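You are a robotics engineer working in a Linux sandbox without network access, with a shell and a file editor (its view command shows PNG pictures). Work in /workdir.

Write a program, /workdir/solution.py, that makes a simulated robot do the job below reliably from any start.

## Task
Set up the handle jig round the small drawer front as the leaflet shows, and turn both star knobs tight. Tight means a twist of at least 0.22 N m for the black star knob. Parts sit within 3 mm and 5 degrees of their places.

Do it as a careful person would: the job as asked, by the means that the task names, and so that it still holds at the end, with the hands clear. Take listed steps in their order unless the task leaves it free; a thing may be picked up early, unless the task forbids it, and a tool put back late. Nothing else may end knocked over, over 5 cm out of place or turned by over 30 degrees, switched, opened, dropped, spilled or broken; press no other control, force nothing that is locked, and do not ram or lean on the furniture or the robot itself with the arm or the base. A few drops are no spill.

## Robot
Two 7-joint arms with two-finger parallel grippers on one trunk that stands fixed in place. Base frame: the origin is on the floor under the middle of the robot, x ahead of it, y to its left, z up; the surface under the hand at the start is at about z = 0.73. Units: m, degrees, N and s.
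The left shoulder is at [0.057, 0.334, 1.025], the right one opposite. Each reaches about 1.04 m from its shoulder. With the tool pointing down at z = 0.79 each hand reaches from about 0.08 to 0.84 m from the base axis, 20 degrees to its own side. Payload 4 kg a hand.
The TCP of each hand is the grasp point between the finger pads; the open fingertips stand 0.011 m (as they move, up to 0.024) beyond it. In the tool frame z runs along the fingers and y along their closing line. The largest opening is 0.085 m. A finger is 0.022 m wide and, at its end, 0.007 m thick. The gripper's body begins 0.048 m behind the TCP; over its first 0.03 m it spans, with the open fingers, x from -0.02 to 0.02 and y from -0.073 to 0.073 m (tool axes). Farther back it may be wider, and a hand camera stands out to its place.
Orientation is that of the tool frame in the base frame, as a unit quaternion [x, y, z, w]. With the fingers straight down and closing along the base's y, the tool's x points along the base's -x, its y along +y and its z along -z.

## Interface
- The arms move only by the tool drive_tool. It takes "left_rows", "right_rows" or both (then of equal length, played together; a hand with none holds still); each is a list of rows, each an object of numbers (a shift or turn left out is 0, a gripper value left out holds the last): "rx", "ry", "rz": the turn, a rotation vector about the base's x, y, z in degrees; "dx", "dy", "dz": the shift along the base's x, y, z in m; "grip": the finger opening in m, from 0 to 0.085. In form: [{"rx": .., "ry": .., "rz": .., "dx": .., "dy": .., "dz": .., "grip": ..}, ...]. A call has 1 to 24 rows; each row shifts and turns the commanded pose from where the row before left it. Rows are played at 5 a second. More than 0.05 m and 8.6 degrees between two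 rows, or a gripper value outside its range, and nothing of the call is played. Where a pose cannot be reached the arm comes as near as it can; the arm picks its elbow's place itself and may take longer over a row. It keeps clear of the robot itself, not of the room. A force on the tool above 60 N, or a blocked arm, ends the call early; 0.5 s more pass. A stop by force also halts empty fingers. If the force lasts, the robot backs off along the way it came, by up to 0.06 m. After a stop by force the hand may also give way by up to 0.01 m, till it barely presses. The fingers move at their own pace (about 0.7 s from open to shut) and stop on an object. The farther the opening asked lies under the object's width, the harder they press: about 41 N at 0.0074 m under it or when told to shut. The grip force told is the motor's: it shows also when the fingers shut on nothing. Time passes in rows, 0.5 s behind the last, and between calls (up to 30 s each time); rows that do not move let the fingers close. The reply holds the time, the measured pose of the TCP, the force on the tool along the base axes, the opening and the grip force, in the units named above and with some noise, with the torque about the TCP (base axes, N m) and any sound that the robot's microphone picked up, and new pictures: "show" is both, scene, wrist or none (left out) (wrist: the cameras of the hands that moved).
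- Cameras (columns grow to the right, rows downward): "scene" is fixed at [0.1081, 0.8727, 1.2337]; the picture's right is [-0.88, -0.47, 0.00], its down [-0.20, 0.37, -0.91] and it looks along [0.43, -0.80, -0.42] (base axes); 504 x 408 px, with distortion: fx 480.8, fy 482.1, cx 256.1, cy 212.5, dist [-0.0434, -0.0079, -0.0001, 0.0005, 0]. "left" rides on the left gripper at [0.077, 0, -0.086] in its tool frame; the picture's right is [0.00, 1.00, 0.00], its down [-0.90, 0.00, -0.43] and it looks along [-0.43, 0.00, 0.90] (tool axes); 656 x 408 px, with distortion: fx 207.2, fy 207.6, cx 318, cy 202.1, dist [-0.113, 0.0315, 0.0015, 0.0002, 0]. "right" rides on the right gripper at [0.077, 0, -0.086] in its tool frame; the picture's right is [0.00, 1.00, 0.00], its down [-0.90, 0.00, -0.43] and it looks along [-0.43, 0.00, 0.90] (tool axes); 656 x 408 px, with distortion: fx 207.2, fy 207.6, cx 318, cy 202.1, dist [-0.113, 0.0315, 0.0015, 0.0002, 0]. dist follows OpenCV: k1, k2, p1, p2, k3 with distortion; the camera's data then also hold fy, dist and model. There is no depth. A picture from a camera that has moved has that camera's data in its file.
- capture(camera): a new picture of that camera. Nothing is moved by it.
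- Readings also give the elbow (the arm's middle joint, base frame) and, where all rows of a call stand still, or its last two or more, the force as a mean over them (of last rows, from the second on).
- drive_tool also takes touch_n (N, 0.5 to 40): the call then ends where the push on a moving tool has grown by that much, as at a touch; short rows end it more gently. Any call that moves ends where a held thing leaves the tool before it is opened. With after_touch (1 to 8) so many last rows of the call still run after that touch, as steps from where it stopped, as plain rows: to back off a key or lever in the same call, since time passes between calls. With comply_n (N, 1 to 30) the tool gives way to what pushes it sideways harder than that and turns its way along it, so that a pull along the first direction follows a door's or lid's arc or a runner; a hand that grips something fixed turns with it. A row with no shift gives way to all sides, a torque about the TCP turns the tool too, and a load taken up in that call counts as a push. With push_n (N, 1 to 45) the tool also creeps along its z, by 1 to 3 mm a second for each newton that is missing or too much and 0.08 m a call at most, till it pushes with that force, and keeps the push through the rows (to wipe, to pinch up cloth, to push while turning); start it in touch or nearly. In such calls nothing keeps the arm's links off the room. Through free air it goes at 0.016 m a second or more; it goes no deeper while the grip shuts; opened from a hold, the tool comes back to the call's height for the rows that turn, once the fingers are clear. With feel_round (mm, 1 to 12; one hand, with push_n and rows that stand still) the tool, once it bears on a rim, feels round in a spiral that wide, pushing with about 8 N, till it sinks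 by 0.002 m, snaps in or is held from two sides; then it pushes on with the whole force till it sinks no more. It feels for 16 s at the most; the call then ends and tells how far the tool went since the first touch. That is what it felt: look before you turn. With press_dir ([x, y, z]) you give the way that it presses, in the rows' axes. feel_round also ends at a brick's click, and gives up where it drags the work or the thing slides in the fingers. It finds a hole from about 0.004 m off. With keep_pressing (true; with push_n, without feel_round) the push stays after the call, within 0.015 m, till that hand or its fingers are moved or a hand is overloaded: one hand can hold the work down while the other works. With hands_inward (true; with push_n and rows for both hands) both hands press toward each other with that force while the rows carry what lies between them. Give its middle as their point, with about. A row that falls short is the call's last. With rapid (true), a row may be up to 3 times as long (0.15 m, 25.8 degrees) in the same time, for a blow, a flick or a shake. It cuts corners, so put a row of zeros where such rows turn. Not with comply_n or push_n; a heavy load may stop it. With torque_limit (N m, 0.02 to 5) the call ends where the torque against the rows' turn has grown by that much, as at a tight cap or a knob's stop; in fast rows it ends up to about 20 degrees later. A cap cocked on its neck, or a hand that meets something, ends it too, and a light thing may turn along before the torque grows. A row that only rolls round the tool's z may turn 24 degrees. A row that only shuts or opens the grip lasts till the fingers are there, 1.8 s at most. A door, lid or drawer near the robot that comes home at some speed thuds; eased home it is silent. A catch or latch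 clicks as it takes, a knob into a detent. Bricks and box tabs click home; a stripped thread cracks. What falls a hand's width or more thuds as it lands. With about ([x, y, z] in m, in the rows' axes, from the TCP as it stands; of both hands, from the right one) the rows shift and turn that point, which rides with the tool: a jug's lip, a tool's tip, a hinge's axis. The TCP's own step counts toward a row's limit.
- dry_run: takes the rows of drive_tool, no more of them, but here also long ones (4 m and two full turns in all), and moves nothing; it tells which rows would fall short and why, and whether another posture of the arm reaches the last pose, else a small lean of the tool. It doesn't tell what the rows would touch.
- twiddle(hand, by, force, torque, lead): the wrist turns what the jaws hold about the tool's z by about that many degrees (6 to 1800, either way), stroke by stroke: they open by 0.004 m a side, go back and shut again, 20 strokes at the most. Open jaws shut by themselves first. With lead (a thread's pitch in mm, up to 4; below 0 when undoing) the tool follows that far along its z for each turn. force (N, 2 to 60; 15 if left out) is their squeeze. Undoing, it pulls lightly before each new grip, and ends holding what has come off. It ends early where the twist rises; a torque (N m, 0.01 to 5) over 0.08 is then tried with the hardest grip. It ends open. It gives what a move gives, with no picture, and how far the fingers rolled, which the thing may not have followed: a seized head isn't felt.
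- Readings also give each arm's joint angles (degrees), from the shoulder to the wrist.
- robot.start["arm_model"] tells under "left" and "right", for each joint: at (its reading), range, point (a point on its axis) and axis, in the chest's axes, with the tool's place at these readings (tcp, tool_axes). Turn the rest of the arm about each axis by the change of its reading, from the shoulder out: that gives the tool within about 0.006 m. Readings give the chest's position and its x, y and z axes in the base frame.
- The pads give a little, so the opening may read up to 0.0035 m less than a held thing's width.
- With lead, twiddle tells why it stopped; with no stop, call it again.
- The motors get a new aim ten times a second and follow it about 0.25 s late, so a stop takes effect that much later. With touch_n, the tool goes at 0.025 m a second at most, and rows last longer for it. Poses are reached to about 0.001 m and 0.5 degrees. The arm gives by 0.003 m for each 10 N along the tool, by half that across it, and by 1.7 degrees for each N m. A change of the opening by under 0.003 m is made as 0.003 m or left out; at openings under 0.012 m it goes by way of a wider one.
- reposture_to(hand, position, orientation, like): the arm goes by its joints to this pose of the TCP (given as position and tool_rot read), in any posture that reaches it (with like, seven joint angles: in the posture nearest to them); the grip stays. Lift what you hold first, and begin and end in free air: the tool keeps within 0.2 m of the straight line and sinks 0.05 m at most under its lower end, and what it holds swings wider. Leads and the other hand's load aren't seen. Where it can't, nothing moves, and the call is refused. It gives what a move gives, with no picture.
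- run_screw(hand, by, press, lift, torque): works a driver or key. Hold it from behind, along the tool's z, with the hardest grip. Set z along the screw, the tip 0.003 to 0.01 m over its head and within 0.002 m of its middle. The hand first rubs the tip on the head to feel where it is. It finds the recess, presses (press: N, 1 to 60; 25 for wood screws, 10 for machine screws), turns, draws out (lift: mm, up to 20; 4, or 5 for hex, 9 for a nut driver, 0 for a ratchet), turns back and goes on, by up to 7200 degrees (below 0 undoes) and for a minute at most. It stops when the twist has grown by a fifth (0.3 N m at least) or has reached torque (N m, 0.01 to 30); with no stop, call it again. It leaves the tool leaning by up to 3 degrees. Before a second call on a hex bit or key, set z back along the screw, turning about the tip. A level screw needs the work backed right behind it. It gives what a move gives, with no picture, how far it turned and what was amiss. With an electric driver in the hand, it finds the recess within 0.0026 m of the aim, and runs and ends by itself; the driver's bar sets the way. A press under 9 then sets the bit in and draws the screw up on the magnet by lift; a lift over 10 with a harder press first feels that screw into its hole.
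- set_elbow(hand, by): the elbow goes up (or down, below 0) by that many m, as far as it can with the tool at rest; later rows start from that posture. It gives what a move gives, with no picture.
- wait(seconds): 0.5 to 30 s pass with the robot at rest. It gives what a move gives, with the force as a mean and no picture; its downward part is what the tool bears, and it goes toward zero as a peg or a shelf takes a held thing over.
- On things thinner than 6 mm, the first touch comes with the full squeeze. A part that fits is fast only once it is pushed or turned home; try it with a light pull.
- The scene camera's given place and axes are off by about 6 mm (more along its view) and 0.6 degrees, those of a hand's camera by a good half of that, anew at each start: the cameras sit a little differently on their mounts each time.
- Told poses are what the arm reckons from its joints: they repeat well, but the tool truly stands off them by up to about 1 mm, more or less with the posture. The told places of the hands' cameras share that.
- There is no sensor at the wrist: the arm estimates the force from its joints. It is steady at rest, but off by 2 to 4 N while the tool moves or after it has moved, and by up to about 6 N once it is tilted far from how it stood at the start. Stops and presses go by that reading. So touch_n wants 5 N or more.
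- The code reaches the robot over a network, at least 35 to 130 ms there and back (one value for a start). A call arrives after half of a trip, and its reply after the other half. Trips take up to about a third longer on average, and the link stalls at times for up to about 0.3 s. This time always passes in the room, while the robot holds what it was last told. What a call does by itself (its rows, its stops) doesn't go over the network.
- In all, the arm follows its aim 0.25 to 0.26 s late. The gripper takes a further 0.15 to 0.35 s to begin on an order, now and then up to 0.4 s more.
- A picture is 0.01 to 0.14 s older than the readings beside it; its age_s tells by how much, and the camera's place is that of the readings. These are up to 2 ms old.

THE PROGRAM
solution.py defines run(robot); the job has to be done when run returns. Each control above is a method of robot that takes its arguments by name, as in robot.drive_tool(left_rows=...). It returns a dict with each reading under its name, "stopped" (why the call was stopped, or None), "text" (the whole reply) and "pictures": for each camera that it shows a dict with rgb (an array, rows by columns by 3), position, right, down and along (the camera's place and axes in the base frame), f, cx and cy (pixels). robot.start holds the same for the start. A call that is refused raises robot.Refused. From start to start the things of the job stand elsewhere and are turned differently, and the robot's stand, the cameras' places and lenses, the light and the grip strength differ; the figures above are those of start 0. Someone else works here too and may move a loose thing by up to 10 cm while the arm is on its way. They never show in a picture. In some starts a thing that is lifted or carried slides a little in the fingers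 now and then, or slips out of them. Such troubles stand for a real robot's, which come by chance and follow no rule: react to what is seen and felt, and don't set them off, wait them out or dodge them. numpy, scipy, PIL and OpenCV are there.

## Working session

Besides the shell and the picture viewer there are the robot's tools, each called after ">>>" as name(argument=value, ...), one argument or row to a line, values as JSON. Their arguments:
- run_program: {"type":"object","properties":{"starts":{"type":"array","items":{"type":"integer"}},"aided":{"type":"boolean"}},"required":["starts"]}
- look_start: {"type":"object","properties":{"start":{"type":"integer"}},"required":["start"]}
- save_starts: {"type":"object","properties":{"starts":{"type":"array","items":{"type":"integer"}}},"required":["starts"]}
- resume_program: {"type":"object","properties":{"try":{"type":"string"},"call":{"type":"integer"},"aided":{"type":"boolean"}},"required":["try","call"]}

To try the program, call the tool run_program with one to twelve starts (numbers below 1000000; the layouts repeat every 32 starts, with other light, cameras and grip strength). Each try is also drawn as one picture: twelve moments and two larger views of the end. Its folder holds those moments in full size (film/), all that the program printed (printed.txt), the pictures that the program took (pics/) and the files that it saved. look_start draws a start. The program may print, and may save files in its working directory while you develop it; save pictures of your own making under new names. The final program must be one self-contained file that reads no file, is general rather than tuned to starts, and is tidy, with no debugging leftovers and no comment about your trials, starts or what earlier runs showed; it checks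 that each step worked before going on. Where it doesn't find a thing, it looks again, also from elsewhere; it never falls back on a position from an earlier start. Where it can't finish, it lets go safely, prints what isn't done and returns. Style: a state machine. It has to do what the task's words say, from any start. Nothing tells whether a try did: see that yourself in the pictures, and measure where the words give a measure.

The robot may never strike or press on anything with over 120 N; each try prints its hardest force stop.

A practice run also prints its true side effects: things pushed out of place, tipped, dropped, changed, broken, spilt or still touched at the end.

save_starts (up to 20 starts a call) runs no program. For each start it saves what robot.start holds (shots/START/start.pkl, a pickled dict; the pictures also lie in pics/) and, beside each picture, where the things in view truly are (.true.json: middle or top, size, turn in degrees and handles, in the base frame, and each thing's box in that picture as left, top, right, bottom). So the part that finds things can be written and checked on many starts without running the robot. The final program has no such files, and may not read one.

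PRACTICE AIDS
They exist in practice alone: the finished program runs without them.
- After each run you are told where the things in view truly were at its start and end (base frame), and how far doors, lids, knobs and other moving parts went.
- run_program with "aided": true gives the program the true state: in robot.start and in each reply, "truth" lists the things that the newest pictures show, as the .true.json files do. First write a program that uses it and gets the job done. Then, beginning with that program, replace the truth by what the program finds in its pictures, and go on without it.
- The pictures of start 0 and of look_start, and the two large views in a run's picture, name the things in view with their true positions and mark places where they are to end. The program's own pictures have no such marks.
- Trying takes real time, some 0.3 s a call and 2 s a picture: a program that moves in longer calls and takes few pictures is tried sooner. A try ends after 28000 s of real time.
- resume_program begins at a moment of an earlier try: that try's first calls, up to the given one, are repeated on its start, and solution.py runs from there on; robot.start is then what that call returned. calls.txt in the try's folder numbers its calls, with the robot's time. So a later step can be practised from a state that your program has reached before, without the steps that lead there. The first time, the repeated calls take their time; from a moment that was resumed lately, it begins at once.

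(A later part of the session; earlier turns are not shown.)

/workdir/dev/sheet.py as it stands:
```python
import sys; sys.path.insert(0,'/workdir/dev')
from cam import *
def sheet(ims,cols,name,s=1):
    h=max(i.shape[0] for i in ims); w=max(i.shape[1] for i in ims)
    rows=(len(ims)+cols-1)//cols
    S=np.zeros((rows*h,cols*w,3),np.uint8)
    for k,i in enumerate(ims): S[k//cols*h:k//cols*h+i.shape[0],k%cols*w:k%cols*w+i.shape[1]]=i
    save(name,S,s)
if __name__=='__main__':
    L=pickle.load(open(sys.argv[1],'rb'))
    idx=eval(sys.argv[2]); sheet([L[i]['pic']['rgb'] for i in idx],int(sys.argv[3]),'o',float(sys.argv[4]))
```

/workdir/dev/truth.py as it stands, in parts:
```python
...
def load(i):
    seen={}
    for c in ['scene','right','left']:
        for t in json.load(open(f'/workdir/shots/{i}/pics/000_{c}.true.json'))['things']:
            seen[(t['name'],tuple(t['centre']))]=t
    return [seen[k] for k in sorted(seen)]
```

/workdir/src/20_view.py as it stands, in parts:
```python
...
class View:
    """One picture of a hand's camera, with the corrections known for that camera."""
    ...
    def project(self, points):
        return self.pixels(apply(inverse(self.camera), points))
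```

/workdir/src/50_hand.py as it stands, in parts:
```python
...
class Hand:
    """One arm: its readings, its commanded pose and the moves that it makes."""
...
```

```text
chest axes: [[1.0, 0.0, 0.0], [0.0, 1.0, 0.0], [0.0, 0.0, 1.0]]
BAD ('close', 'black star knob', (np.float64(0.724), np.float64(-0.27), np.float64(0.74))) right [ 0.664 -0.33   0.865] [-90.   0.   0.] 0.009969453345093788 3.3363481904008134 t_elbow: [0.3931, -0.45, 1.252]
right joints allow a turn about the tool's z of: [290.0, -120.0]
chest position: [-0.0, -0.0001, 1.0248]
chest axes: [[1.0, 0.0, 0.0], [0.0, 1.0, 0.0], [0.0, 0.0, 1.0]]
BAD ('close', 'black star knob', (np.float64(0.724), np.float64(-0.27), np.float64(0.74))) right [ 0.74  -0.28   0.865] [-90.   0.   0.] 0.010044401425669966 1.0322290137910566 lbow: [0.4481, -0.3721, 1.1831]
right joints allow a turn about the tool's z of: [260.0, -110.0]
chest position: [-0.0, -0.0001, 1.0248]
chest axes: [[1.0, 0.0, 0.0], [0.0, 1.0, 0.0], [0.0, 0.0, 1.0]]
BAD ('close', 'black star knob', (np.float64(0.724), np.float64(-0.27), np.float64(0.74))) right [ 0.74  -0.37   0.865] [-90.   0.   0.] 0.010763363786474932 1.0537278974312374 elbow: [0.4369, -0.4241, 1.186]
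right joints allow a turn about the tool's z of: [260.0, -100.0]
chest position: [-0.0, -0.0001, 1.0248]
chest axes: [[1.0, 0.0, 0.0], [0.0, 1.0, 0.0], [0.0, 0.0, 1.0]]
BAD ('close', 'black star knob', (np.float64(0.684), np.float64(-0.34), np.float64(0.74))) right [ 0.624 -0.4    0.865] [-90.   0.   0.] 0.010616025621672066 3.000867292440931 _elbow: [0.3531, -0.501, 1.274]
right joints allow a turn about the tool's z of: [300.0, -120.0]
chest position: [-0.0, -0.0001, 1.0248]
chest axes: [[1.0, 0.0, 0.0], [0.0, 1.0, 0.0], [0.0, 0.0, 1.0]]
BAD ('close', 'black star knob', (np.float64(0.684), np.float64(-0.34), np.float64(0.74))) right [ 0.714 -0.35   0.865] [-90.   0.   0.] 0.010301941564578988 1.927739149662237 elbow: [0.422, -0.4361, 1.2119]
right joints allow a turn about the tool's z of: [270.0, -110.0]
chest position: [-0.0, -0.0001, 1.0248]
chest axes: [[1.0, 0.0, 0.0], [0.0, 1.0, 0.0], [0.0, 0.0, 1.0]]
BAD ('close', 'black star knob', (np.float64(0.684), np.float64(-0.34), np.float64(0.74))) right [ 0.704 -0.44   0.865] [-90.   0.   0.] 0.010237675517420946 1.9595471546941634 elbow: [0.4019, -0.4848, 1.215]
right joints allow a turn about the tool's z of: [280.0, -100.0]
chest position: [-0.0, -0.0001, 1.0248]
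chest axes: [[1.0, 0.0, 0.0], [0.0, 1.0, 0.0], [0.0, 0.0, 1.0]]
88 16

start 27: the program ran to its end; ended at 242 s after 184 calls; force stops 0; side effects: none; picture: runs/011_start27/film.png
truly, at the start (base frame, m): brass dog middle [0.421, 0.213, 0.747], turned 75.0 degrees; brass dog middle [0.471, 0.269, 0.747], turned -33.0 degrees; brass dog middle [0.663, 0.26, 0.747], turned 55.0 degrees; brass dog middle [0.886, 0.301, 0.747], turned 33.0 degrees; silver drill bush middle [0.445, 0.119, 0.741], turned 110.0 degrees; silver drill bush middle [0.441, 0.312, 0.741], turned -88.0 degrees; black drill bush middle [0.693, 0.437, 0.741], turned 95.0 degrees; small drawer front middle [0.369, -0.186, 0.739], turned -107.0 degrees; dowelled fence middle [0.641, -0.34, 0.746], turned 139.0 degrees; red guide bar middle [0.725, 0.06, 0.746], turned -90.0 degrees; spacer block middle [0.459, 0.02, 0.739], turned -61.0 degrees; thick washer middle [0.735, 0.355, 0.766], turned -90.0 degrees; spacer block middle [0.735, -0.342, 0.739], turned -93.0 degrees; thick washer middle [0.735, 0.295, 0.766], turned -90.0 degrees; black star knob middle [0.751, -0.169, 0.74], turned -12.0 degrees; black star knob middle [0.763, -0.262, 0.74], turned -123.0 degrees
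truly, at the end (base frame, m): brass dog middle [0.421, 0.213, 0.747], turned 75.0 degrees; brass dog middle [0.471, 0.269, 0.747], turned -33.0 degrees; brass dog middle [0.663, 0.26, 0.747], turned 55.0 degrees; brass dog middle [0.886, 0.301, 0.747], turned 33.0 degrees; silver drill bush middle [0.441, 0.312, 0.741], turned -88.0 degrees; black drill bush middle [0.693, 0.437, 0.741], turned 95.0 degrees; small drawer front middle [0.369, -0.186, 0.739], turned -107.0 degrees; dowelled fence middle [0.641, -0.34, 0.746], turned 139.0 degrees; red guide bar middle [0.725, 0.06, 0.746], turned -90.0 degrees; spacer block middle [0.459, 0.02, 0.739], turned -61.0 degrees; thick washer middle [0.735, 0.355, 0.766], turned -90.0 degrees; spacer block middle [0.735, -0.342, 0.739], turned -93.0 degrees; thick washer middle [0.735, 0.295, 0.766], turned -90.0 degrees; black star knob middle [0.751, -0.169, 0.74], turned -12.0 degrees; black star knob middle [0.763, -0.262, 0.74], turned -123.0 degrees; brass knob middle [0.51, 0.485, 0.753], turned 90.0 degrees
) left [0.74  0.16  0.865] [90.  0.  0.] 0.016697904060090904 0.4102009217323066 _elbow: [0.087, -0.354, 1.444]
left joints allow a turn about the tool's z of: [110.0, -240.0]
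chest position: [-0.0001, 0.0001, 1.0248]
chest axes: [[1.0, 0.0, 0.0], [0.0, 1.0, 0.0], [0.0, 0.0, 1.0]]
BAD ('close', 'thick washer', (np.float64(0.735), np.float64(0.355), np.float64(0.766))) left [0.675 0.415 0.865] [90.  0.  0.] 0.016670032993368587 3.0135867537790926 _elbow: [0.087, -0.354, 1.444]
left joints allow a turn about the tool's z of: [110.0, -290.0]
chest position: [-0.0001, 0.0001, 1.0248]
chest axes: [[1.0, 0.0, 0.0], [0.0, 1.0, 0.0], [0.0, 0.0, 1.0]]
BAD ('close', 'thick washer', (np.float64(0.735), np.float64(0.355), np.float64(0.766))) left [0.74  0.365 0.865] [90.  0.  0.] 0.017261517893858623 1.0626916360779874 _elbow: [0.087, -0.354, 1.444]
left joints allow a turn about the tool's z of: [100.0, -270.0]
chest position: [-0.0001, 0.0001, 1.0248]
chest axes: [[1.0, 0.0, 0.0], [0.0, 1.0, 0.0], [0.0, 0.0, 1.0]]
BAD ('close', 'thick washer', (np.float64(0.735), np.float64(0.355), np.float64(0.766))) left [0.74  0.455 0.865] [90.  0.  0.] 0.01681814496310458 0.7209308919966073 t_elbow: [0.087, -0.354, 1.444]
left joints allow a turn about the tool's z of: [90.0, -270.0]
chest position: [-0.0001, 0.0001, 1.0248]
chest axes: [[1.0, 0.0, 0.0], [0.0, 1.0, 0.0], [0.0, 0.0, 1.0]]
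BAD ('close', 'thick washer', (np.float64(0.735), np.float64(0.295), np.float64(0.766))) left [0.675 0.355 0.865] [90.  0.  0.] 0.01677319289819321 3.1865432589650173 _elbow: [0.087, -0.354, 1.444]
left joints allow a turn about the tool's z of: [110.0, -280.0]
chest position: [-0.0001, 0.0001, 1.0248]
chest axes: [[1.0, 0.0, 0.0], [0.0, 1.0, 0.0], [0.0, 0.0, 1.0]]
BAD ('close', 'thick washer', (np.float64(0.735), np.float64(0.295), np.float64(0.766))) left [0.74  0.305 0.865] [90.  0.  0.] 0.016724831837719605 1.0770408144583485 _elbow: [0.087, -0.354, 1.444]
left joints allow a turn about the tool's z of: [100.0, -260.0]
chest position: [-0.0001, 0.0001, 1.0248]
chest axes: [[1.0, 0.0, 0.0], [0.0, 1.0, 0.0], [0.0, 0.0, 1.0]]
BAD ('close', 'thick washer', (np.float64(0.735), np.float64(0.295), np.float64(0.766))) left [0.74  0.395 0.865] [90.  0.  0.] 0.016848145298518757 0.9910782460163267 _elbow: [0.087, -0.354, 1.444]
left joints allow a turn about the tool's z of: [100.0, -270.0]
chest position: [-0.0001, 0.0001, 1.0248]
chest axes: [[1.0, 0.0, 0.0], [0.0, 1.0, 0.0], [0.0, 0.0, 1.0]]
88 17

start 31: the program ran to its end; ended at 254 s after 184 calls; force stops 0; side effects: none; picture: runs/011_start31/film.png
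truly, at the start (base frame, m): brass dog middle [0.692, 0.29, 0.747], turned 10.0 degrees; brass dog middle [0.465, 0.062, 0.747], turned -117.0 degrees; brass dog middle [0.808, 0.295, 0.747], turned 123.0 degrees; brass dog middle [0.617, 0.33, 0.747], turned -21.0 degrees; silver drill bush middle [0.481, 0.287, 0.741], turned 83.0 degrees; silver drill bush middle [0.647, 0.127, 0.741], turned 162.0 degrees; black drill bush middle [0.467, -0.046, 0.74], turned 86.0 degrees; small drawer front middle [0.541, -0.36, 0.739], turned -83.0 degrees; dowelled fence middle [0.654, -0.256, 0.746], turned 68.0 degrees; red guide bar middle [0.725, -0.04, 0.746], turned -90.0 degrees; spacer block middle [0.416, -0.148, 0.739], turned -165.0 degrees; thick washer middle [0.735, 0.255, 0.766], turned -90.0 degrees; spacer block middle [0.881, -0.297, 0.739], turned 16.0 degrees; thick washer middle [0.735, 0.195, 0.766], turned -90.0 degrees; black star knob middle [0.726, -0.252, 0.74], turned 85.0 degrees; black star knob middle [0.747, -0.355, 0.74], turned 120.0 degrees
truly, at the end (base frame, m): brass dog middle [0.692, 0.29, 0.747], turned 10.0 degrees; brass dog middle [0.808, 0.295, 0.747], turned 123.0 degrees; brass dog middle [0.617, 0.33, 0.747], turned -21.0 degrees; silver drill bush middle [0.481, 0.287, 0.741], turned 83.0 degrees; silver drill bush middle [0.647, 0.127, 0.741], turned 162.0 degrees; small drawer front middle [0.541, -0.36, 0.739], turned -83.0 degrees; dowelled fence middle [0.654, -0.256, 0.746], turned 68.0 degrees; red guide bar middle [0.725, -0.04, 0.746], turned -90.0 degrees; spacer block middle [0.416, -0.148, 0.739], turned -165.0 degrees; thick washer middle [0.735, 0.255, 0.766], turned -90.0 degrees; spacer block middle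 [0.881, -0.297, 0.739], turned 16.0 degrees; thick washer middle [0.735, 0.195, 0.766], turned -90.0 degrees; black star knob middle [0.726, -0.252, 0.74], turned 85.0 degrees; black star knob middle [0.747, -0.355, 0.74], turned 120.0 degrees; brass knob middle [0.51, 0.385, 0.753], turned 90.0 degrees; dark drawer middle [0.53, 0.453, 0.774], turned -90.0 degrees
6 0.9847867977436938 t_elbow: [0.4341, -0.44, 1.1841]
right joints allow a turn about the tool's z of: [270.0, -100.0]
chest position: [0.0001, -0.0, 1.0251]
chest axes: [[1.0, 0.0, 0.0], [0.0, 1.0, 0.0], [0.0, 0.0, 1.0]]
BAD ('close', 'black star knob', (np.float64(0.726), np.float64(-0.252), np.float64(0.74))) right [ 0.666 -0.312  0.865] [-90.   0.   0.] 0.009845303448853229 3.3593638552207237 _elbow: [0.3991, -0.4441, 1.247]
right joints allow a turn about the tool's z of: [280.0, -120.0]
chest position: [0.0001, -0.0, 1.0251]
chest axes: [[1.0, 0.0, 0.0], [0.0, 1.0, 0.0], [0.0, 0.0, 1.0]]
BAD ('close', 'black star knob', (np.float64(0.726), np.float64(-0.252), np.float64(0.74))) right [ 0.74  -0.262  0.865] [-90.   0.   0.] 0.00957340064971693 0.9815702358270562 _elbow: [0.449, -0.3612, 1.1809]
right joints allow a turn about the tool's z of: [250.0, -110.0]
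chest position: [0.0001, -0.0, 1.0251]
chest axes: [[1.0, 0.0, 0.0], [0.0, 1.0, 0.0], [0.0, 0.0, 1.0]]
BAD ('close', 'black star knob', (np.float64(0.726), np.float64(-0.252), np.float64(0.74))) right [ 0.74  -0.352  0.865] [-90.   0.   0.] 0.009556673061269835 1.0804141581580606 elbow: [0.4389, -0.4181, 1.1849]
right joints allow a turn about the tool's z of: [260.0, -100.0]
chest position: [0.0001, -0.0, 1.0251]
chest axes: [[1.0, 0.0, 0.0], [0.0, 1.0, 0.0], [0.0, 0.0, 1.0]]
BAD ('close', 'black star knob', (np.float64(0.747), np.float64(-0.355), np.float64(0.74))) right [ 0.687 -0.415  0.865] [-90.   0.   0.] 0.00970051545022218 2.6280967866481784 _elbow: [0.3928, -0.4869, 1.229]
right joints allow a turn about the tool's z of: [280.0, -110.0]
chest position: [0.0001, -0.0, 1.0251]
chest axes: [[1.0, 0.0, 0.0], [0.0, 1.0, 0.0], [0.0, 0.0, 1.0]]
BAD ('close', 'black star knob', (np.float64(0.747), np.float64(-0.355), np.float64(0.74))) right [ 0.74  -0.365  0.865] [-90.   0.   0.] 0.009716480844420948 1.0626916360779874 t_elbow: [0.437, -0.4232, 1.186]
right joints allow a turn about the tool's z of: [260.0, -100.0]
chest position: [0.0001, -0.0, 1.0251]
chest axes: [[1.0, 0.0, 0.0], [0.0, 1.0, 0.0], [0.0, 0.0, 1.0]]
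BAD ('close', 'black star knob', (np.float64(0.747), np.float64(-0.355), np.float64(0.74))) right [ 0.74  -0.455  0.865] [-90.   0.   0.] 0.009437160589923176 0.7209308919966073 t_elbow: [0.4301, -0.465, 1.1741]
right joints allow a turn about the tool's z of: [270.0, -90.0]
chest position: [0.0001, -0.0, 1.0251]
chest axes: [[1.0, 0.0, 0.0], [0.0, 1.0, 0.0], [0.0, 0.0, 1.0]]
88 16
```

```bash
cd /workdir; for s in 0 12 14; do grep BAD runs/011_start$s/printed.txt | cut -c1-130 | head -4; done; python3 - <<'E'
import pickle,numpy as np
np.set_printoptions(precision=4,suppress=True,linewidth=200)
for s in (0,14):
    D=pickle.load(open(f'/workdir/runs/011_start{s}/data.pkl','rb'))
    for l in D['log'][:40]:
        if s==0 or l['tag']=='high': print(l['tag'],l['hand'],l['tool'][:3,3],np.round(l['joints']).astype(int),np.round(l['post'],2))
E
```

```text
BAD cal left [0.32  0.229 0.87 ] [150.  20.   0.] 0.015652326052067927 -1.5994330789596842 _elbow: [0.0881, -0.3402, 1.4449]
BAD cal left [0.562 0.154 0.886] [100.   0.   0.] 0.015367920562794766 2.8973512388652125 _elbow: [0.0881, -0.3402, 1.4449]
BAD cal left [0.587 0.204 0.87 ] [80. 25.  0.] 0.01661794887921857 2.359357740257598 _elbow: [0.0881, -0.3402, 1.4449]
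BAD cal left [0.569 0.102 0.893] [ 80. -22.   0.] 0.016617105939029236 3.582465695444918 _elbow: [0.0881, -0.3402, 1.4449]
BAD cal right [ 0.323 -0.214  0.87 ] [-150.   20.    0.] 0.01145699762852541 -1.416771262810479 lbow: [0.121, -0.3319, 1.441]
BAD cal right [ 0.562 -0.134  0.886] [-100.    0.    0.] 0.011477872918314784 2.951079778204487 ow: [0.3529, -0.3089, 1.3261]
BAD cal right [ 0.587 -0.184  0.87 ] [-80.  25.   0.] 0.012135101939952105 2.445450756814723 lbow: [0.372, -0.4652, 1.273]
BAD cal right [ 0.569 -0.082  0.893] [-80. -22.  -0.] 0.012031199522170312 3.36878216175198 bow: [0.3641, -0.187, 1.2789]
BAD ('close', 'brass dog', (np.float64(0.386), np.float64(0.278), np.float64(0.747))) left [0.416 0.288 0.865] [90.  0.  0.] 0.003
BAD ('close', 'brass dog', (np.float64(0.386), np.float64(0.278), np.float64(0.747))) left [0.406 0.378 0.865] [90.  0.  0.] 0.003
BAD ('close', 'brass dog', (np.float64(0.415), np.float64(0.194), np.float64(0.747))) left [0.355 0.254 0.865] [90.  0.  0.] 0.003
BAD ('close', 'brass dog', (np.float64(0.415), np.float64(0.194), np.float64(0.747))) left [0.445 0.204 0.865] [90.  0.  0.] 0.003
high left [0.3799 0.3603 1.0196] [ -9   4  -3 108   0  68  96] [ 0.44 68.42 84.64]
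high left [0.5003 0.1198 1.1003] [21 24 -8 66  3 90 42] [  0.62  90.17 135.51]
high left [0.5793 0.3296 1.0995] [ 5 29 10 58 -5 93  4] [  0.65  93.22 180.  ]
high right [ 0.3801 -0.3603  1.0205] [ -9   4  -4 107   0  69  95] [ 0.44 68.42 84.64]
high right [ 0.4998 -0.1199  1.0998] [21 25 -8 65  3 90 42] [  0.62  90.17 135.51]
high right [ 0.5802 -0.3297  1.0997] [ 5 29 10 58 -5 93  3] [  0.65  93.22 180.  ]
low left [0.3991 0.3993 0.9194] [-13  15  -1 116   0  50 102] [ 0.4  49.82 78.37]
low left [0.3995 0.2494 0.9195] [  7  15  -8 115   2  50  74] [  0.4   49.93 103.24]
low left [0.3991 0.0996 0.9192] [ 27  22  -9 104   4  54  52] [  0.46  53.69 124.08]
low left [0.6592 0.0991 0.92  ] [18 52 -7 48  6 80 66] [  0.67  80.28 110.97]
low left [0.6691 0.2499 0.9189] [ 5 48 -6 57  5 75 80] [ 0.65 75.44 97.47]
low left [0.6794 0.3999 0.9195] [-9 49 -7 54  5 77 94] [ 0.66 76.89 83.56]
low left [0.6789 0.3397 0.9197] [ 4 48 12 56 -9 76  6] [  0.65  76.24 179.08]
low left [0.4991 0.2502 0.9196] [19 26 13 98 -7 56 -4] [  0.49  56.47 190.3 ]
low left [0.3292 0.2498 0.9195] [ 27   7  11 126  -2  47 -14] [  0.35  47.19 196.5 ]
cal left [0.5836 0.0674 0.8842] [  42   48   32   69  -25   70 -120] [  0.61  66.32 316.49]
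cal left [0.5213 0.0267 0.8688] [  63   49   32   76    1   64 -100] [  0.59  68.37 298.1 ]
cal left [0.5272 0.0942 0.8842] [ 32  38   8  84  -6  59 -42] [  0.55  58.52 226.66]
cal left [0.3332 0.2195 0.8699] [ -2   8 -24 145   9   9  -3] [  0.22   7.73 129.2 ]
cal left [0.5751 0.1452 0.8852] [  4  44 -31  78  25  64  38] [  0.56  59.46 119.34]
cal left [0.6003 0.1949 0.8697] [-23  54 -49  78  17  59  78] [ 0.56 63.05 65.19]
cal left [0.5823 0.0926 0.8922] [ 25  52 -24  63  39  83  45] [  0.62  76.18 121.81]
cal left [0.6174 0.1297 0.8856] [  0  52 -44  68  36  71  94] [ 0.6  64.95 59.39]
low right [ 0.3989 -0.3994  0.9193] [-13  15  -2 116   0  50 101] [ 0.4  49.82 78.37]
low right [ 0.3996 -0.2493  0.9195] [  9  15  -5 115   2  50  75] [  0.4   49.93 103.24]
low right [ 0.3995 -0.0996  0.9196] [ 27  22 -10 104   4  54  52] [  0.46  53.69 124.08]
low right [ 0.6594 -0.0993  0.9193] [18 52 -8 48  6 80 66] [  0.67  80.28 110.97]
low right [ 0.669  -0.2495  0.9197] [ 5 48 -7 57  5 75 80] [ 0.65 75.44 97.47]
low right [ 0.6793 -0.3991  0.9201] [-9 49 -7 54  6 77 94] [ 0.66 76.89 83.56]
low right [ 0.6794 -0.3395  0.9197] [ 4 48 12 56 -9 76  6] [  0.65  76.24 179.08]
low right [ 0.499  -0.2497  0.9193] [19 26 13 98 -7 57 -4] [  0.49  56.47 190.3 ]
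low right [ 0.3291 -0.2496  0.9196] [ 27   7  11 126  -2  47 -14] [  0.35  47.19 196.5 ]
cal right [0.5835 0.0516 0.8842] [  47   56   31   50  -26   79 -134] [  0.67  76.57 326.01]
cal right [0.5214 0.0922 0.8689] [  64   62   32   47   -4   83 -105] [  0.68  85.27 297.63]
cal right [0.5275 0.0257 0.8841] [ 42  46  11  69  -9  67 -52] [  0.61  66.46 237.18]
cal right [ 0.4941 -0.0333  0.8687] [ 34  30  -1 108   7  23 -11] [  0.44  22.95 189.4 ]
cal right [ 0.5616 -0.0337  0.8836] [ 21  47 -20  69  15  67  39] [  0.61  65.82 130.54]
cal right [ 0.5865 -0.084   0.8683] [ -8  52 -39  77   6  55  78] [ 0.58 59.54 76.31]
cal right [0.5689 0.0185 0.8914] [ 39  61 -14  40  29  94  50] [  0.69  91.92 124.81]
cal right [ 0.6034 -0.0183  0.8838] [ 17  55 -32  56  26  75  96] [ 0.65 72.47 69.8 ]
high left [0.3798 0.36   1.0198] [  1   4   7 108  -1  68  96] [ 0.44 68.42 84.64]
high left [0.4992 0.1202 1.1   ] [21 25 -7 65  3 90 42] [  0.62  90.17 135.51]
high left [0.5799 0.3293 1.0999] [ 5 29 10 58 -5 93  3] [  0.65  93.22 180.  ]
high right [ 0.3802 -0.3602  1.0201] [ -1   4   5 108   0  68  96] [ 0.44 68.42 84.64]
high right [ 0.4995 -0.1198  1.0998] [21 24 -8 66  3 90 42] [  0.62  90.17 135.51]
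high right [ 0.5797 -0.3298  1.0998] [ 5 29 10 58 -5 93  3] [  0.65  93.22 180.  ]
```

```bash
cd /workdir; cat > dev/ds.py <<'E'
import sys,glob,pickle,os,time
sys.path.insert(0,'/workdir/dev')
for f in sorted(glob.glob('/workdir/src/[0-9]*.py')): exec(compile(open(f).read(),f,'exec'))
from cam import save
from sheet import sheet
np.set_printoptions(precision=4,suppress=True,linewidth=200)
class Stub:
    start={'left_position':[0,0,0],'left_tool_rot':[0,1,0,0],'right_position':[0,0,0],'right_tool_rot':[0,1,0,0],'left_finger_gap':.085,'right_finger_gap':.085}
def mkview(l,H):
    p=dict(l['pic']); p['rgb']=cv2.imdecode(p['rgb'],1)
    v=View(p,H[l['hand']],l['tool'],l['gap']); v.tag=l['tag']; v.truth=l['truth']; return v
def load(s):
    f=sorted(glob.glob(f'/workdir/runs/*_start{s}/data.pkl'))[-1]
    D=pickle.load(open(f,'rb')); H={n:Hand(Stub,n) for n in ('left','right')}
    return [mkview(l,H) for l in D['log']],H,D['truth'],D['base']
STARTS=sorted({int(f.split('start')[1].split('/')[0]) for f in glob.glob('/workdir/runs/*/data.pkl')})
def crop(v,P,r=40,s=4):
    u=v.project(np.array(P,float)); M=np.array([[s,0,-s*(u[0]-r)],[0,s,-s*(u[1]-r)]],float)
    return cv2.warpAffine(v.rgb,M,(2*r*s,2*r*s),flags=cv2.INTER_CUBIC)
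E
python3 - <<'E'
exec(open('/workdir/dev/ds.py').read())
ims=[]
for s in STARTS:
    V,H,T,B=load(s); ims.append(V[4 if s in(11,12,19,31) else 1].rgb)
sheet(ims,3,'o',1)
E
```

```text
(no output)
```

View /workdir/v/o.png

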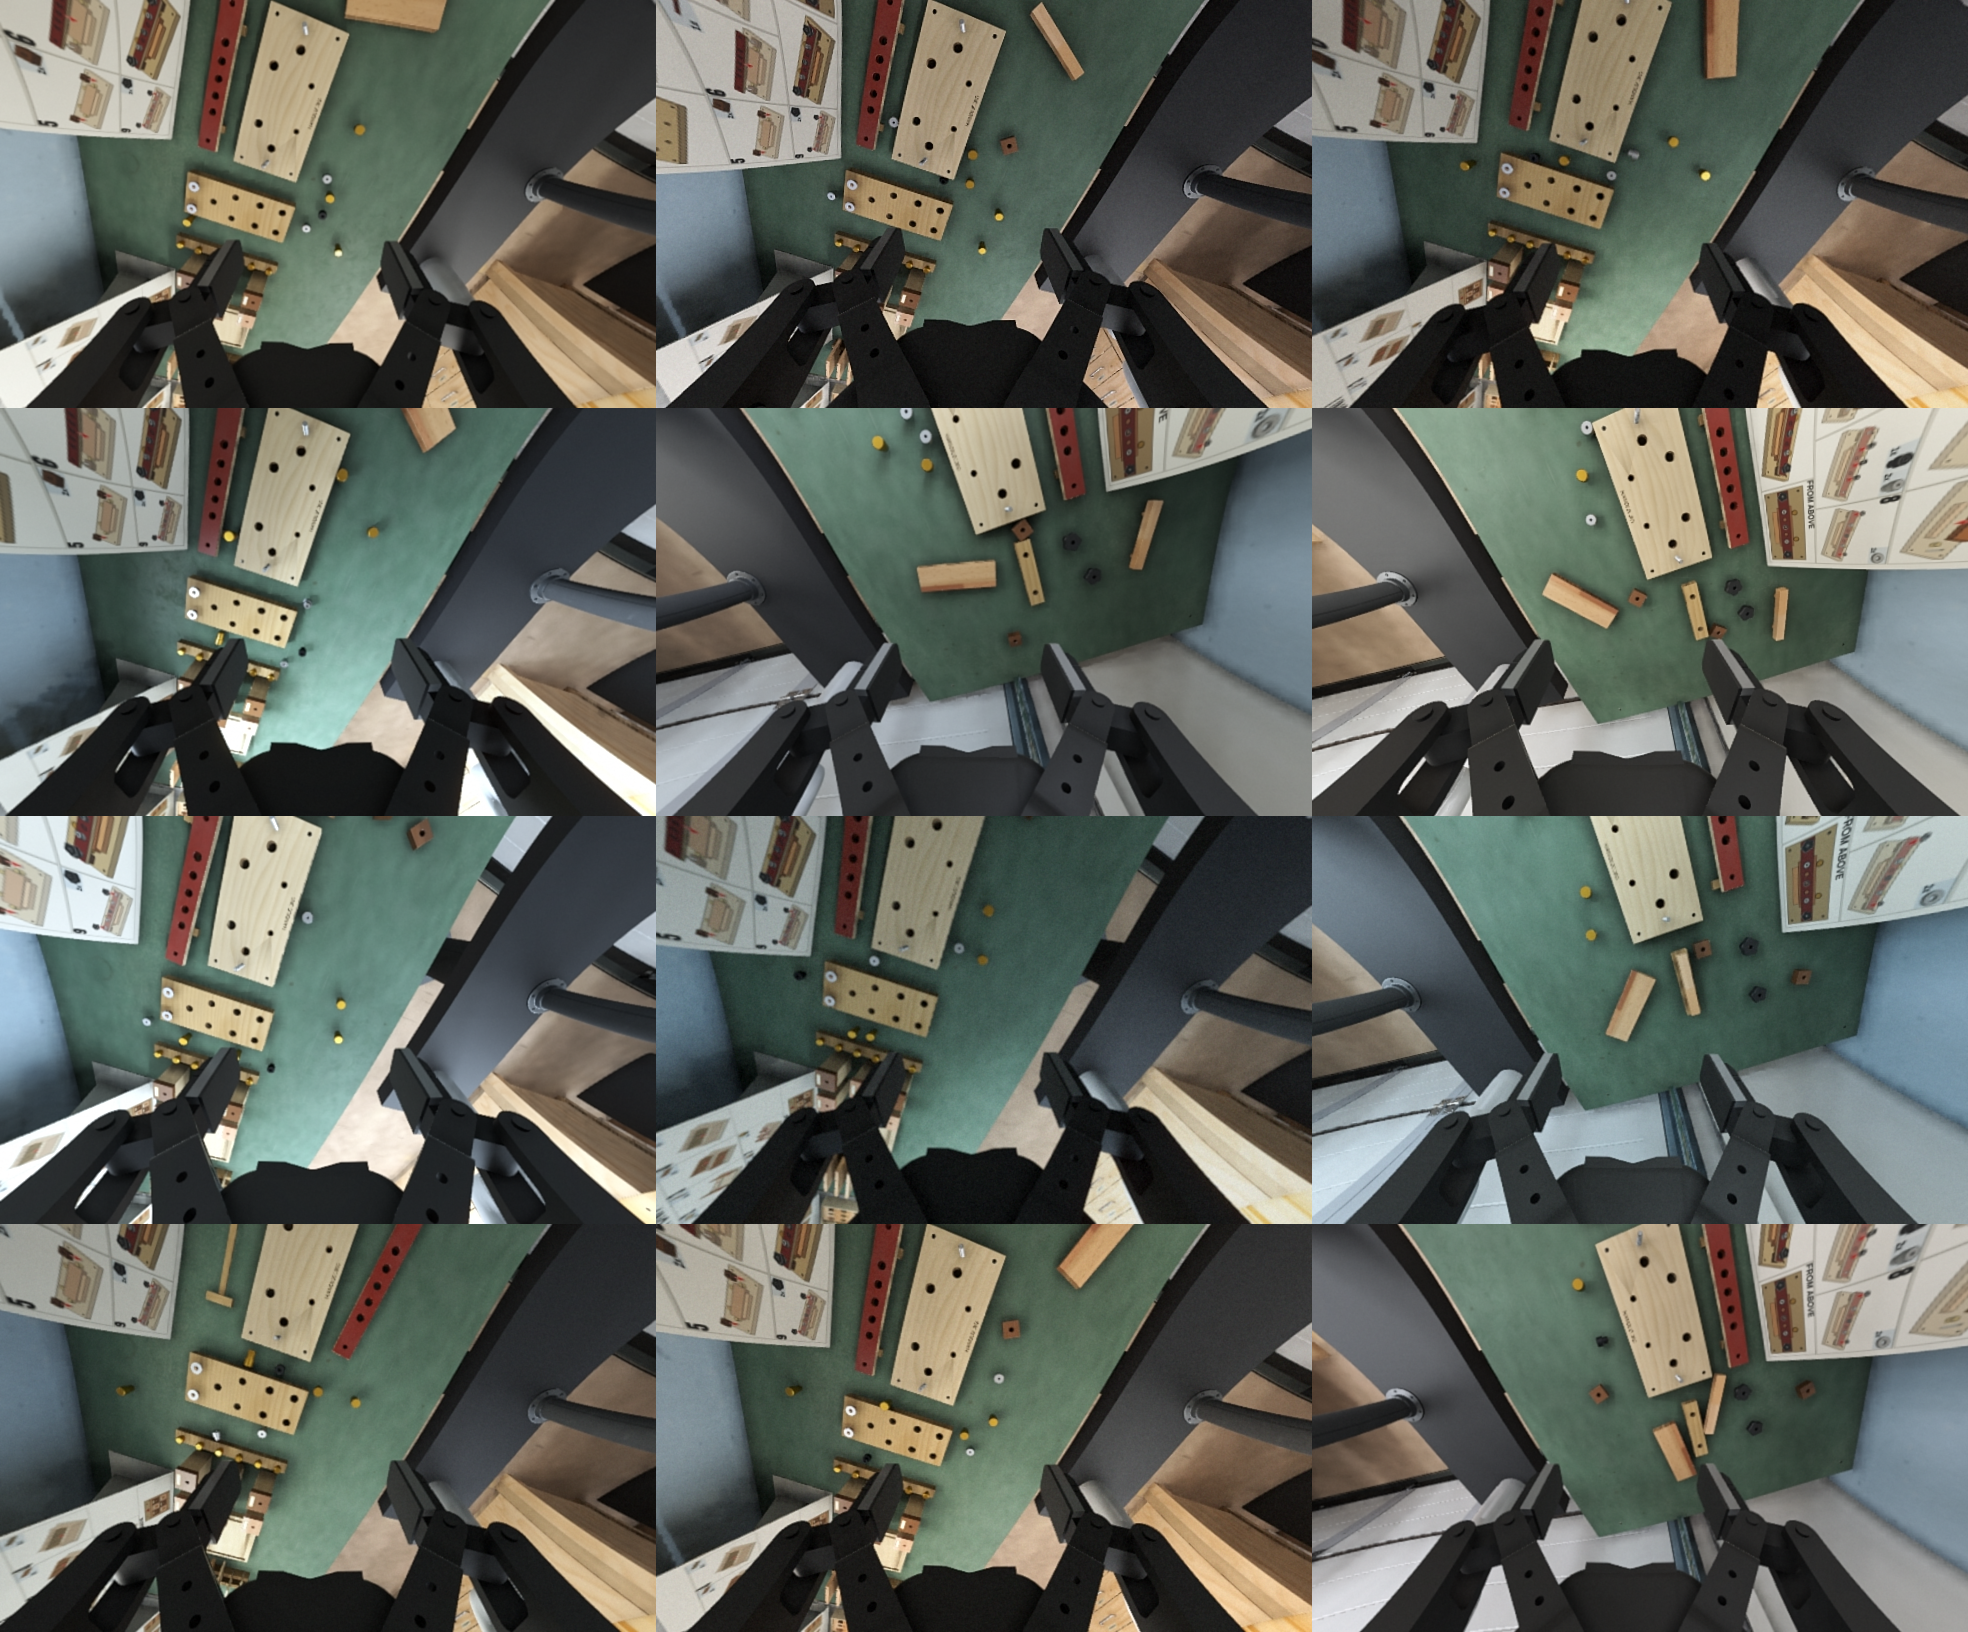

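```bash
cd /workdir; python3 - <<'E'
exec(open('/workdir/dev/ds.py').read())
ims=[]
for s in STARTS:
    V,H,T,B=load(s)
    for t in T:
        if t['tilt']:
            print(s,t)
            for v in V:
                if v.tag[0]=='close' and np.allclose(v.tag[2],t['centre']): ims.append(crop(v,t['centre'],36,4))
sheet(ims,6,'o',1)
E
```

```text
2 {'name': 'black drill bush', 'centre': [0.539, 0.223, 0.741], 'size': [0.021, 0.02, 0.023], 'yaw': 17.0, 'tilt': 180, 'foot_top_z': [0.73, 0.753]}
4 {'name': 'silver drill bush', 'centre': [0.487, 0.131, 0.74], 'size': [0.021, 0.02, 0.023], 'yaw': -89.0, 'tilt': 90, 'foot_top_z': [0.73, 0.75]}
5 {'name': 'brass dog', 'centre': [0.67, 0.418, 0.74], 'size': [0.02, 0.02, 0.034], 'yaw': -172.0, 'tilt': 83, 'foot_top_z': [0.724, 0.755]}
5 {'name': 'silver drill bush', 'centre': [0.483, 0.248, 0.741], 'size': [0.021, 0.02, 0.023], 'yaw': 112.0, 'tilt': 180, 'foot_top_z': [0.73, 0.753]}
19 {'name': 'silver drill bush', 'centre': [0.504, 0.22, 0.741], 'size': [0.021, 0.02, 0.023], 'yaw': 1.0, 'tilt': 180, 'foot_top_z': [0.73, 0.753]}
20 {'name': 'brass dog', 'centre': [0.639, 0.146, 0.74], 'size': [0.02, 0.02, 0.034], 'yaw': 28.0, 'tilt': 83, 'foot_top_z': [0.726, 0.753]}
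20 {'name': 'silver drill bush', 'centre': [0.679, 0.353, 0.74], 'size': [0.021, 0.02, 0.023], 'yaw': -160.0, 'tilt': 90, 'foot_top_z': [0.73, 0.75]}
27 {'name': 'black drill bush', 'centre': [0.693, 0.437, 0.741], 'size': [0.021, 0.02, 0.023], 'yaw': 95.0, 'tilt': 180, 'foot_top_z': [0.73, 0.753]}
31 {'name': 'black drill bush', 'centre': [0.467, -0.046, 0.74], 'size': [0.021, 0.02, 0.023], 'yaw': 86.0, 'tilt': 90, 'foot_top_z': [0.726, 0.754]}
```

View /workdir/v/o.png

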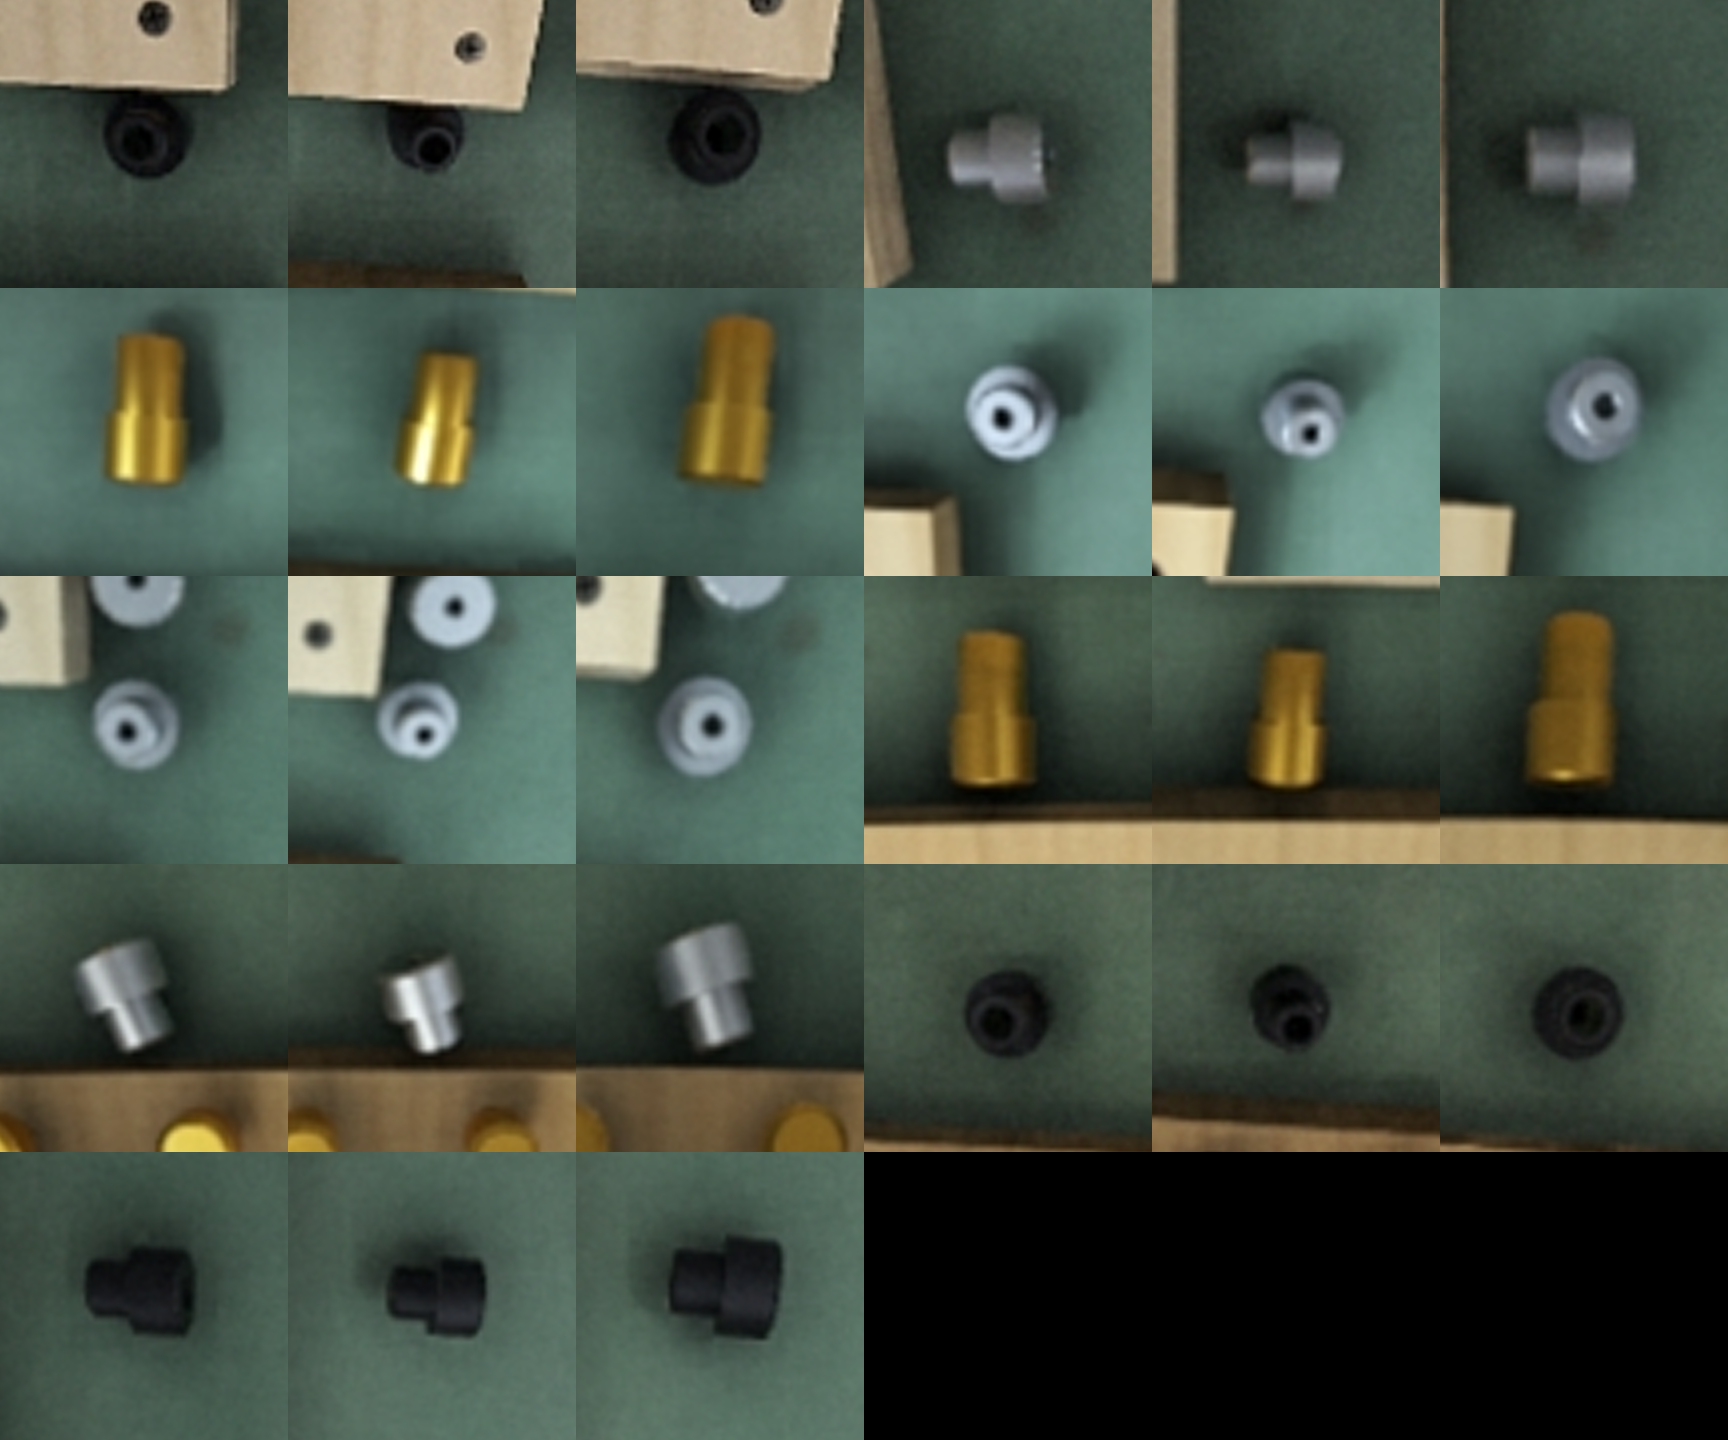

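```bash
cd /workdir; cat > dev/col.py <<'E'
exec(open('/workdir/dev/ds.py').read())
def samp(v,P):
    u=v.project(np.array(P,float)); ok=(u[:,0]>3)&(u[:,0]<652)&(u[:,1]>3)&(u[:,1]<215)
    if ok.mean()<.6: return None
    u=u[ok].round().astype(int); return np.median(v.rgb[u[:,1],u[:,0]],0)
def ring(c,r,z): a=np.linspace(0,6.28,16); return np.c_[c[0]+r*np.cos(a),c[1]+r*np.sin(a),z+0*a]
out={}
for s in STARTS:
    V,H,T,B=load(s)
    for h in H:
        S={}
        for v in V:
            if v.hand.name!=h: continue
            f=v.rgb[:215].reshape(-1,3).astype(float); g=(f[:,1]>1.12*f[:,0])&(f[:,1]>0.95*f[:,2])&(f[:,1]>30)
            if g.sum()>3000: S.setdefault('table',[]).append(np.median(f[g],0))
            for nm,P in [('plate',ring(B,.025,.754)),('rack',ring(B+[.0,.265],.01,.754))]:
                c=samp(v,P)
                if c is not None: S.setdefault(nm,[]).append(c)
            if v.tag[0]=='close':
                for t in T:
                    if np.allclose(v.tag[2],t['centre']) and not t['tilt']:
                        r={'bar':.015,'spacer':.01,'knob':.011,'washer':.008}.get([w for w in ('bar','spacer','knob','washer','') if w in t['name']][0],.005)
                        c=samp(v,ring(t['centre'],r,t['foot_top_z'][1]))
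                        if c is not None: S.setdefault(t['name'],[]).append(c)
        out[s,h]={k:np.array(a) for k,a in S.items()}
        print(s,h[0],'table',np.median(S['table'],0),np.percentile(np.array(S['table'])[:,1],[10,90]).round(),'plate',np.median(S['plate'],0),np.percentile(np.array(S['plate'])[:,1],[10,90]).round())
pickle.dump(out,open('/workdir/dev/col.pkl','wb'))
for ref in ('table','plate'):
    print(ref)
    for k in sorted({k for S in out.values() for k in S}):
        A=np.vstack([np.log((S[k]+3)/(np.median(S[ref],0)+3)) for S in out.values() if k in S])
        F=np.c_[A[:,0]-A[:,1],A[:,2]-A[:,1],A[:,1]]
        print('%20s'%k,len(F),*[np.percentile(F[:,i],[2,50,98]).round(2) for i in range(3)])
E
python3 dev/col.py
```

```text
0 l table [ 82.5 102.5  85. ] [ 90. 113.] plate [184. 167. 134.] [162. 177.]
0 r table [81. 96. 76.] [ 83. 116.] plate [213.  191.5 150. ] [182. 197.]
2 l table [70.5 88.5 77. ] [ 74. 100.] plate [170.  152.5 126. ] [140. 158.]
2 r table [65. 83. 71.] [ 70. 103.] plate [181. 166. 137.] [159. 175.]
4 l table [62.5 79.  68.5] [63. 89.] plate [142. 128. 101.] [115. 136.]
4 r table [65. 79. 67.] [ 65. 102.] plate [182.  158.5 130.5] [153. 167.]
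5 l table [ 81.5 109.5  99.5] [ 79. 149.] plate [176.  168.5 144. ] [151. 178.]
5 r table [58.5 73.5 64. ] [ 61. 119.] plate [187.  171.  144.5] [159. 179.]
11 l table [69.  83.5 71.5] [72. 99.] plate [162.5 143.  114.5] [134. 155.]
11 r table [64.  82.  70.5] [ 63. 107.] plate [194.5 184.5 156. ] [172. 192.]
12 l table [ 80. 101.  84.] [ 83. 124.] plate [171.  157.5 126. ] [146. 164.]
12 r table [ 82.5 103.   84. ] [ 85. 124.] plate [204.5  186.75 151.  ] [174. 192.]
14 l table [ 91. 123. 111.] [112. 145.] plate [204.  199.5 175. ] [186. 211.]
14 r table [72. 98. 88.] [ 89. 117.] plate [186.5 180.5 157.5] [176. 194.]
18 l table [58.5 81.  73. ] [68. 93.] plate [144.75 141.25 117.5 ] [130. 153.]
18 r table [55. 77. 69.] [68. 96.] plate [154.5 148.5 127. ] [138. 163.]
19 l table [ 80. 111. 100.] [ 93. 135.] plate [193.  188.5 161.5] [172. 201.]
19 r table [64. 89. 79.] [ 79. 116.] plate [192. 189. 162.] [174. 199.]
20 l table [75.  97.  81.5] [ 83. 107.] plate [175.25 162.25 131.25] [154. 172.]
20 r table [57. 74. 62.] [65. 99.] plate [176.  164.5 133. ] [160. 174.]
27 l table [ 83.  101.5  83. ] [ 82. 122.] plate [191.  169.  132.5] [160. 181.]
27 r table [61.5 75.  59.5] [ 65. 105.] plate [181.   159.25 124.  ] [152. 172.]
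31 l table [ 80.5 104.   91. ] [ 85. 117.] plate [181.5  167.75 138.25] [150. 176.]
31 r table [66.  83.5 70.5] [ 68. 104.] plate [171.  153.5 125.5] [145. 165.]
table
    black drill bush 27 [0.1  0.18 0.22] [0.14 0.21 0.25] [-1.35 -1.12 -0.64]
     black star knob 72 [0.17 0.2  0.22] [0.14 0.18 0.2 ] [-0.91 -0.75 -0.57]
           brass dog 138 [0.39 0.48 0.55] [-0.96 -0.9  -0.64] [-0.25  0.19  0.58]
      dowelled fence 36 [0.37 0.42 0.45] [-0.15 -0.1  -0.05] [0.38 0.57 0.74]
               plate 403 [0.28 0.32 0.36] [-0.1  -0.04 -0.  ] [0.35 0.54 0.84]
                rack 283 [0.35 0.4  0.43] [-0.26 -0.2  -0.12] [0.29 0.44 0.68]
       red guide bar 36 [1.07 1.13 1.2 ] [-0.04 -0.    0.04] [-1.04 -0.83 -0.74]
   silver drill bush 60 [0.18 0.2  0.23] [0.14 0.17 0.21] [0.24 0.47 0.74]
  small drawer front 36 [0.38 0.43 0.47] [-0.18 -0.14 -0.1 ] [0.45 0.56 0.72]
        spacer block 72 [0.5  0.58 0.63] [-0.22 -0.16 -0.05] [-0.52 -0.25  0.07]
               table 1065 [-0.02  0.    0.03] [-0.02  0.    0.03] [-0.27  0.    0.34]
        thick washer 72 [0.18 0.22 0.36] [-0.1   0.15  0.22] [0.19 0.39 0.68]
plate
    black drill bush 27 [-0.23 -0.15 -0.09] [0.2  0.25 0.33] [-1.86 -1.62 -1.09]
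     black star knob 72 [-0.15 -0.11 -0.08] [0.17 0.21 0.23] [-1.7  -1.43 -1.21]
           brass dog 138 [0.08 0.16 0.22] [-0.9  -0.83 -0.59] [-0.71 -0.3   0.09]
      dowelled fence 36 [0.07 0.1  0.15] [-0.13 -0.07 -0.02] [-0.38 -0.12  0.02]
               plate 403 [-0.01  0.    0.02] [-0.02  0.    0.02] [-0.12  0.    0.11]
                rack 283 [0.03 0.08 0.1 ] [-0.2  -0.15 -0.06] [-0.18 -0.05  0.18]
       red guide bar 36 [0.74 0.81 0.88] [0.   0.05 0.1 ] [-1.52 -1.34 -1.23]
   silver drill bush 60 [-0.14 -0.12 -0.1 ] [0.18 0.22 0.26] [-0.28 -0.02  0.25]
  small drawer front 36 [0.09 0.11 0.12] [-0.14 -0.12 -0.08] [-0.24 -0.13 -0.02]
        spacer block 72 [0.17 0.27 0.3 ] [-0.19 -0.13 -0.02] [-1.3  -0.97 -0.61]
               table 1065 [-0.36 -0.32 -0.27] [0.01 0.04 0.1 ] [-0.97 -0.56 -0.24]
        thick washer 72 [-0.14 -0.11  0.05] [-0.07  0.22  0.27] [-0.31 -0.09  0.22]
```

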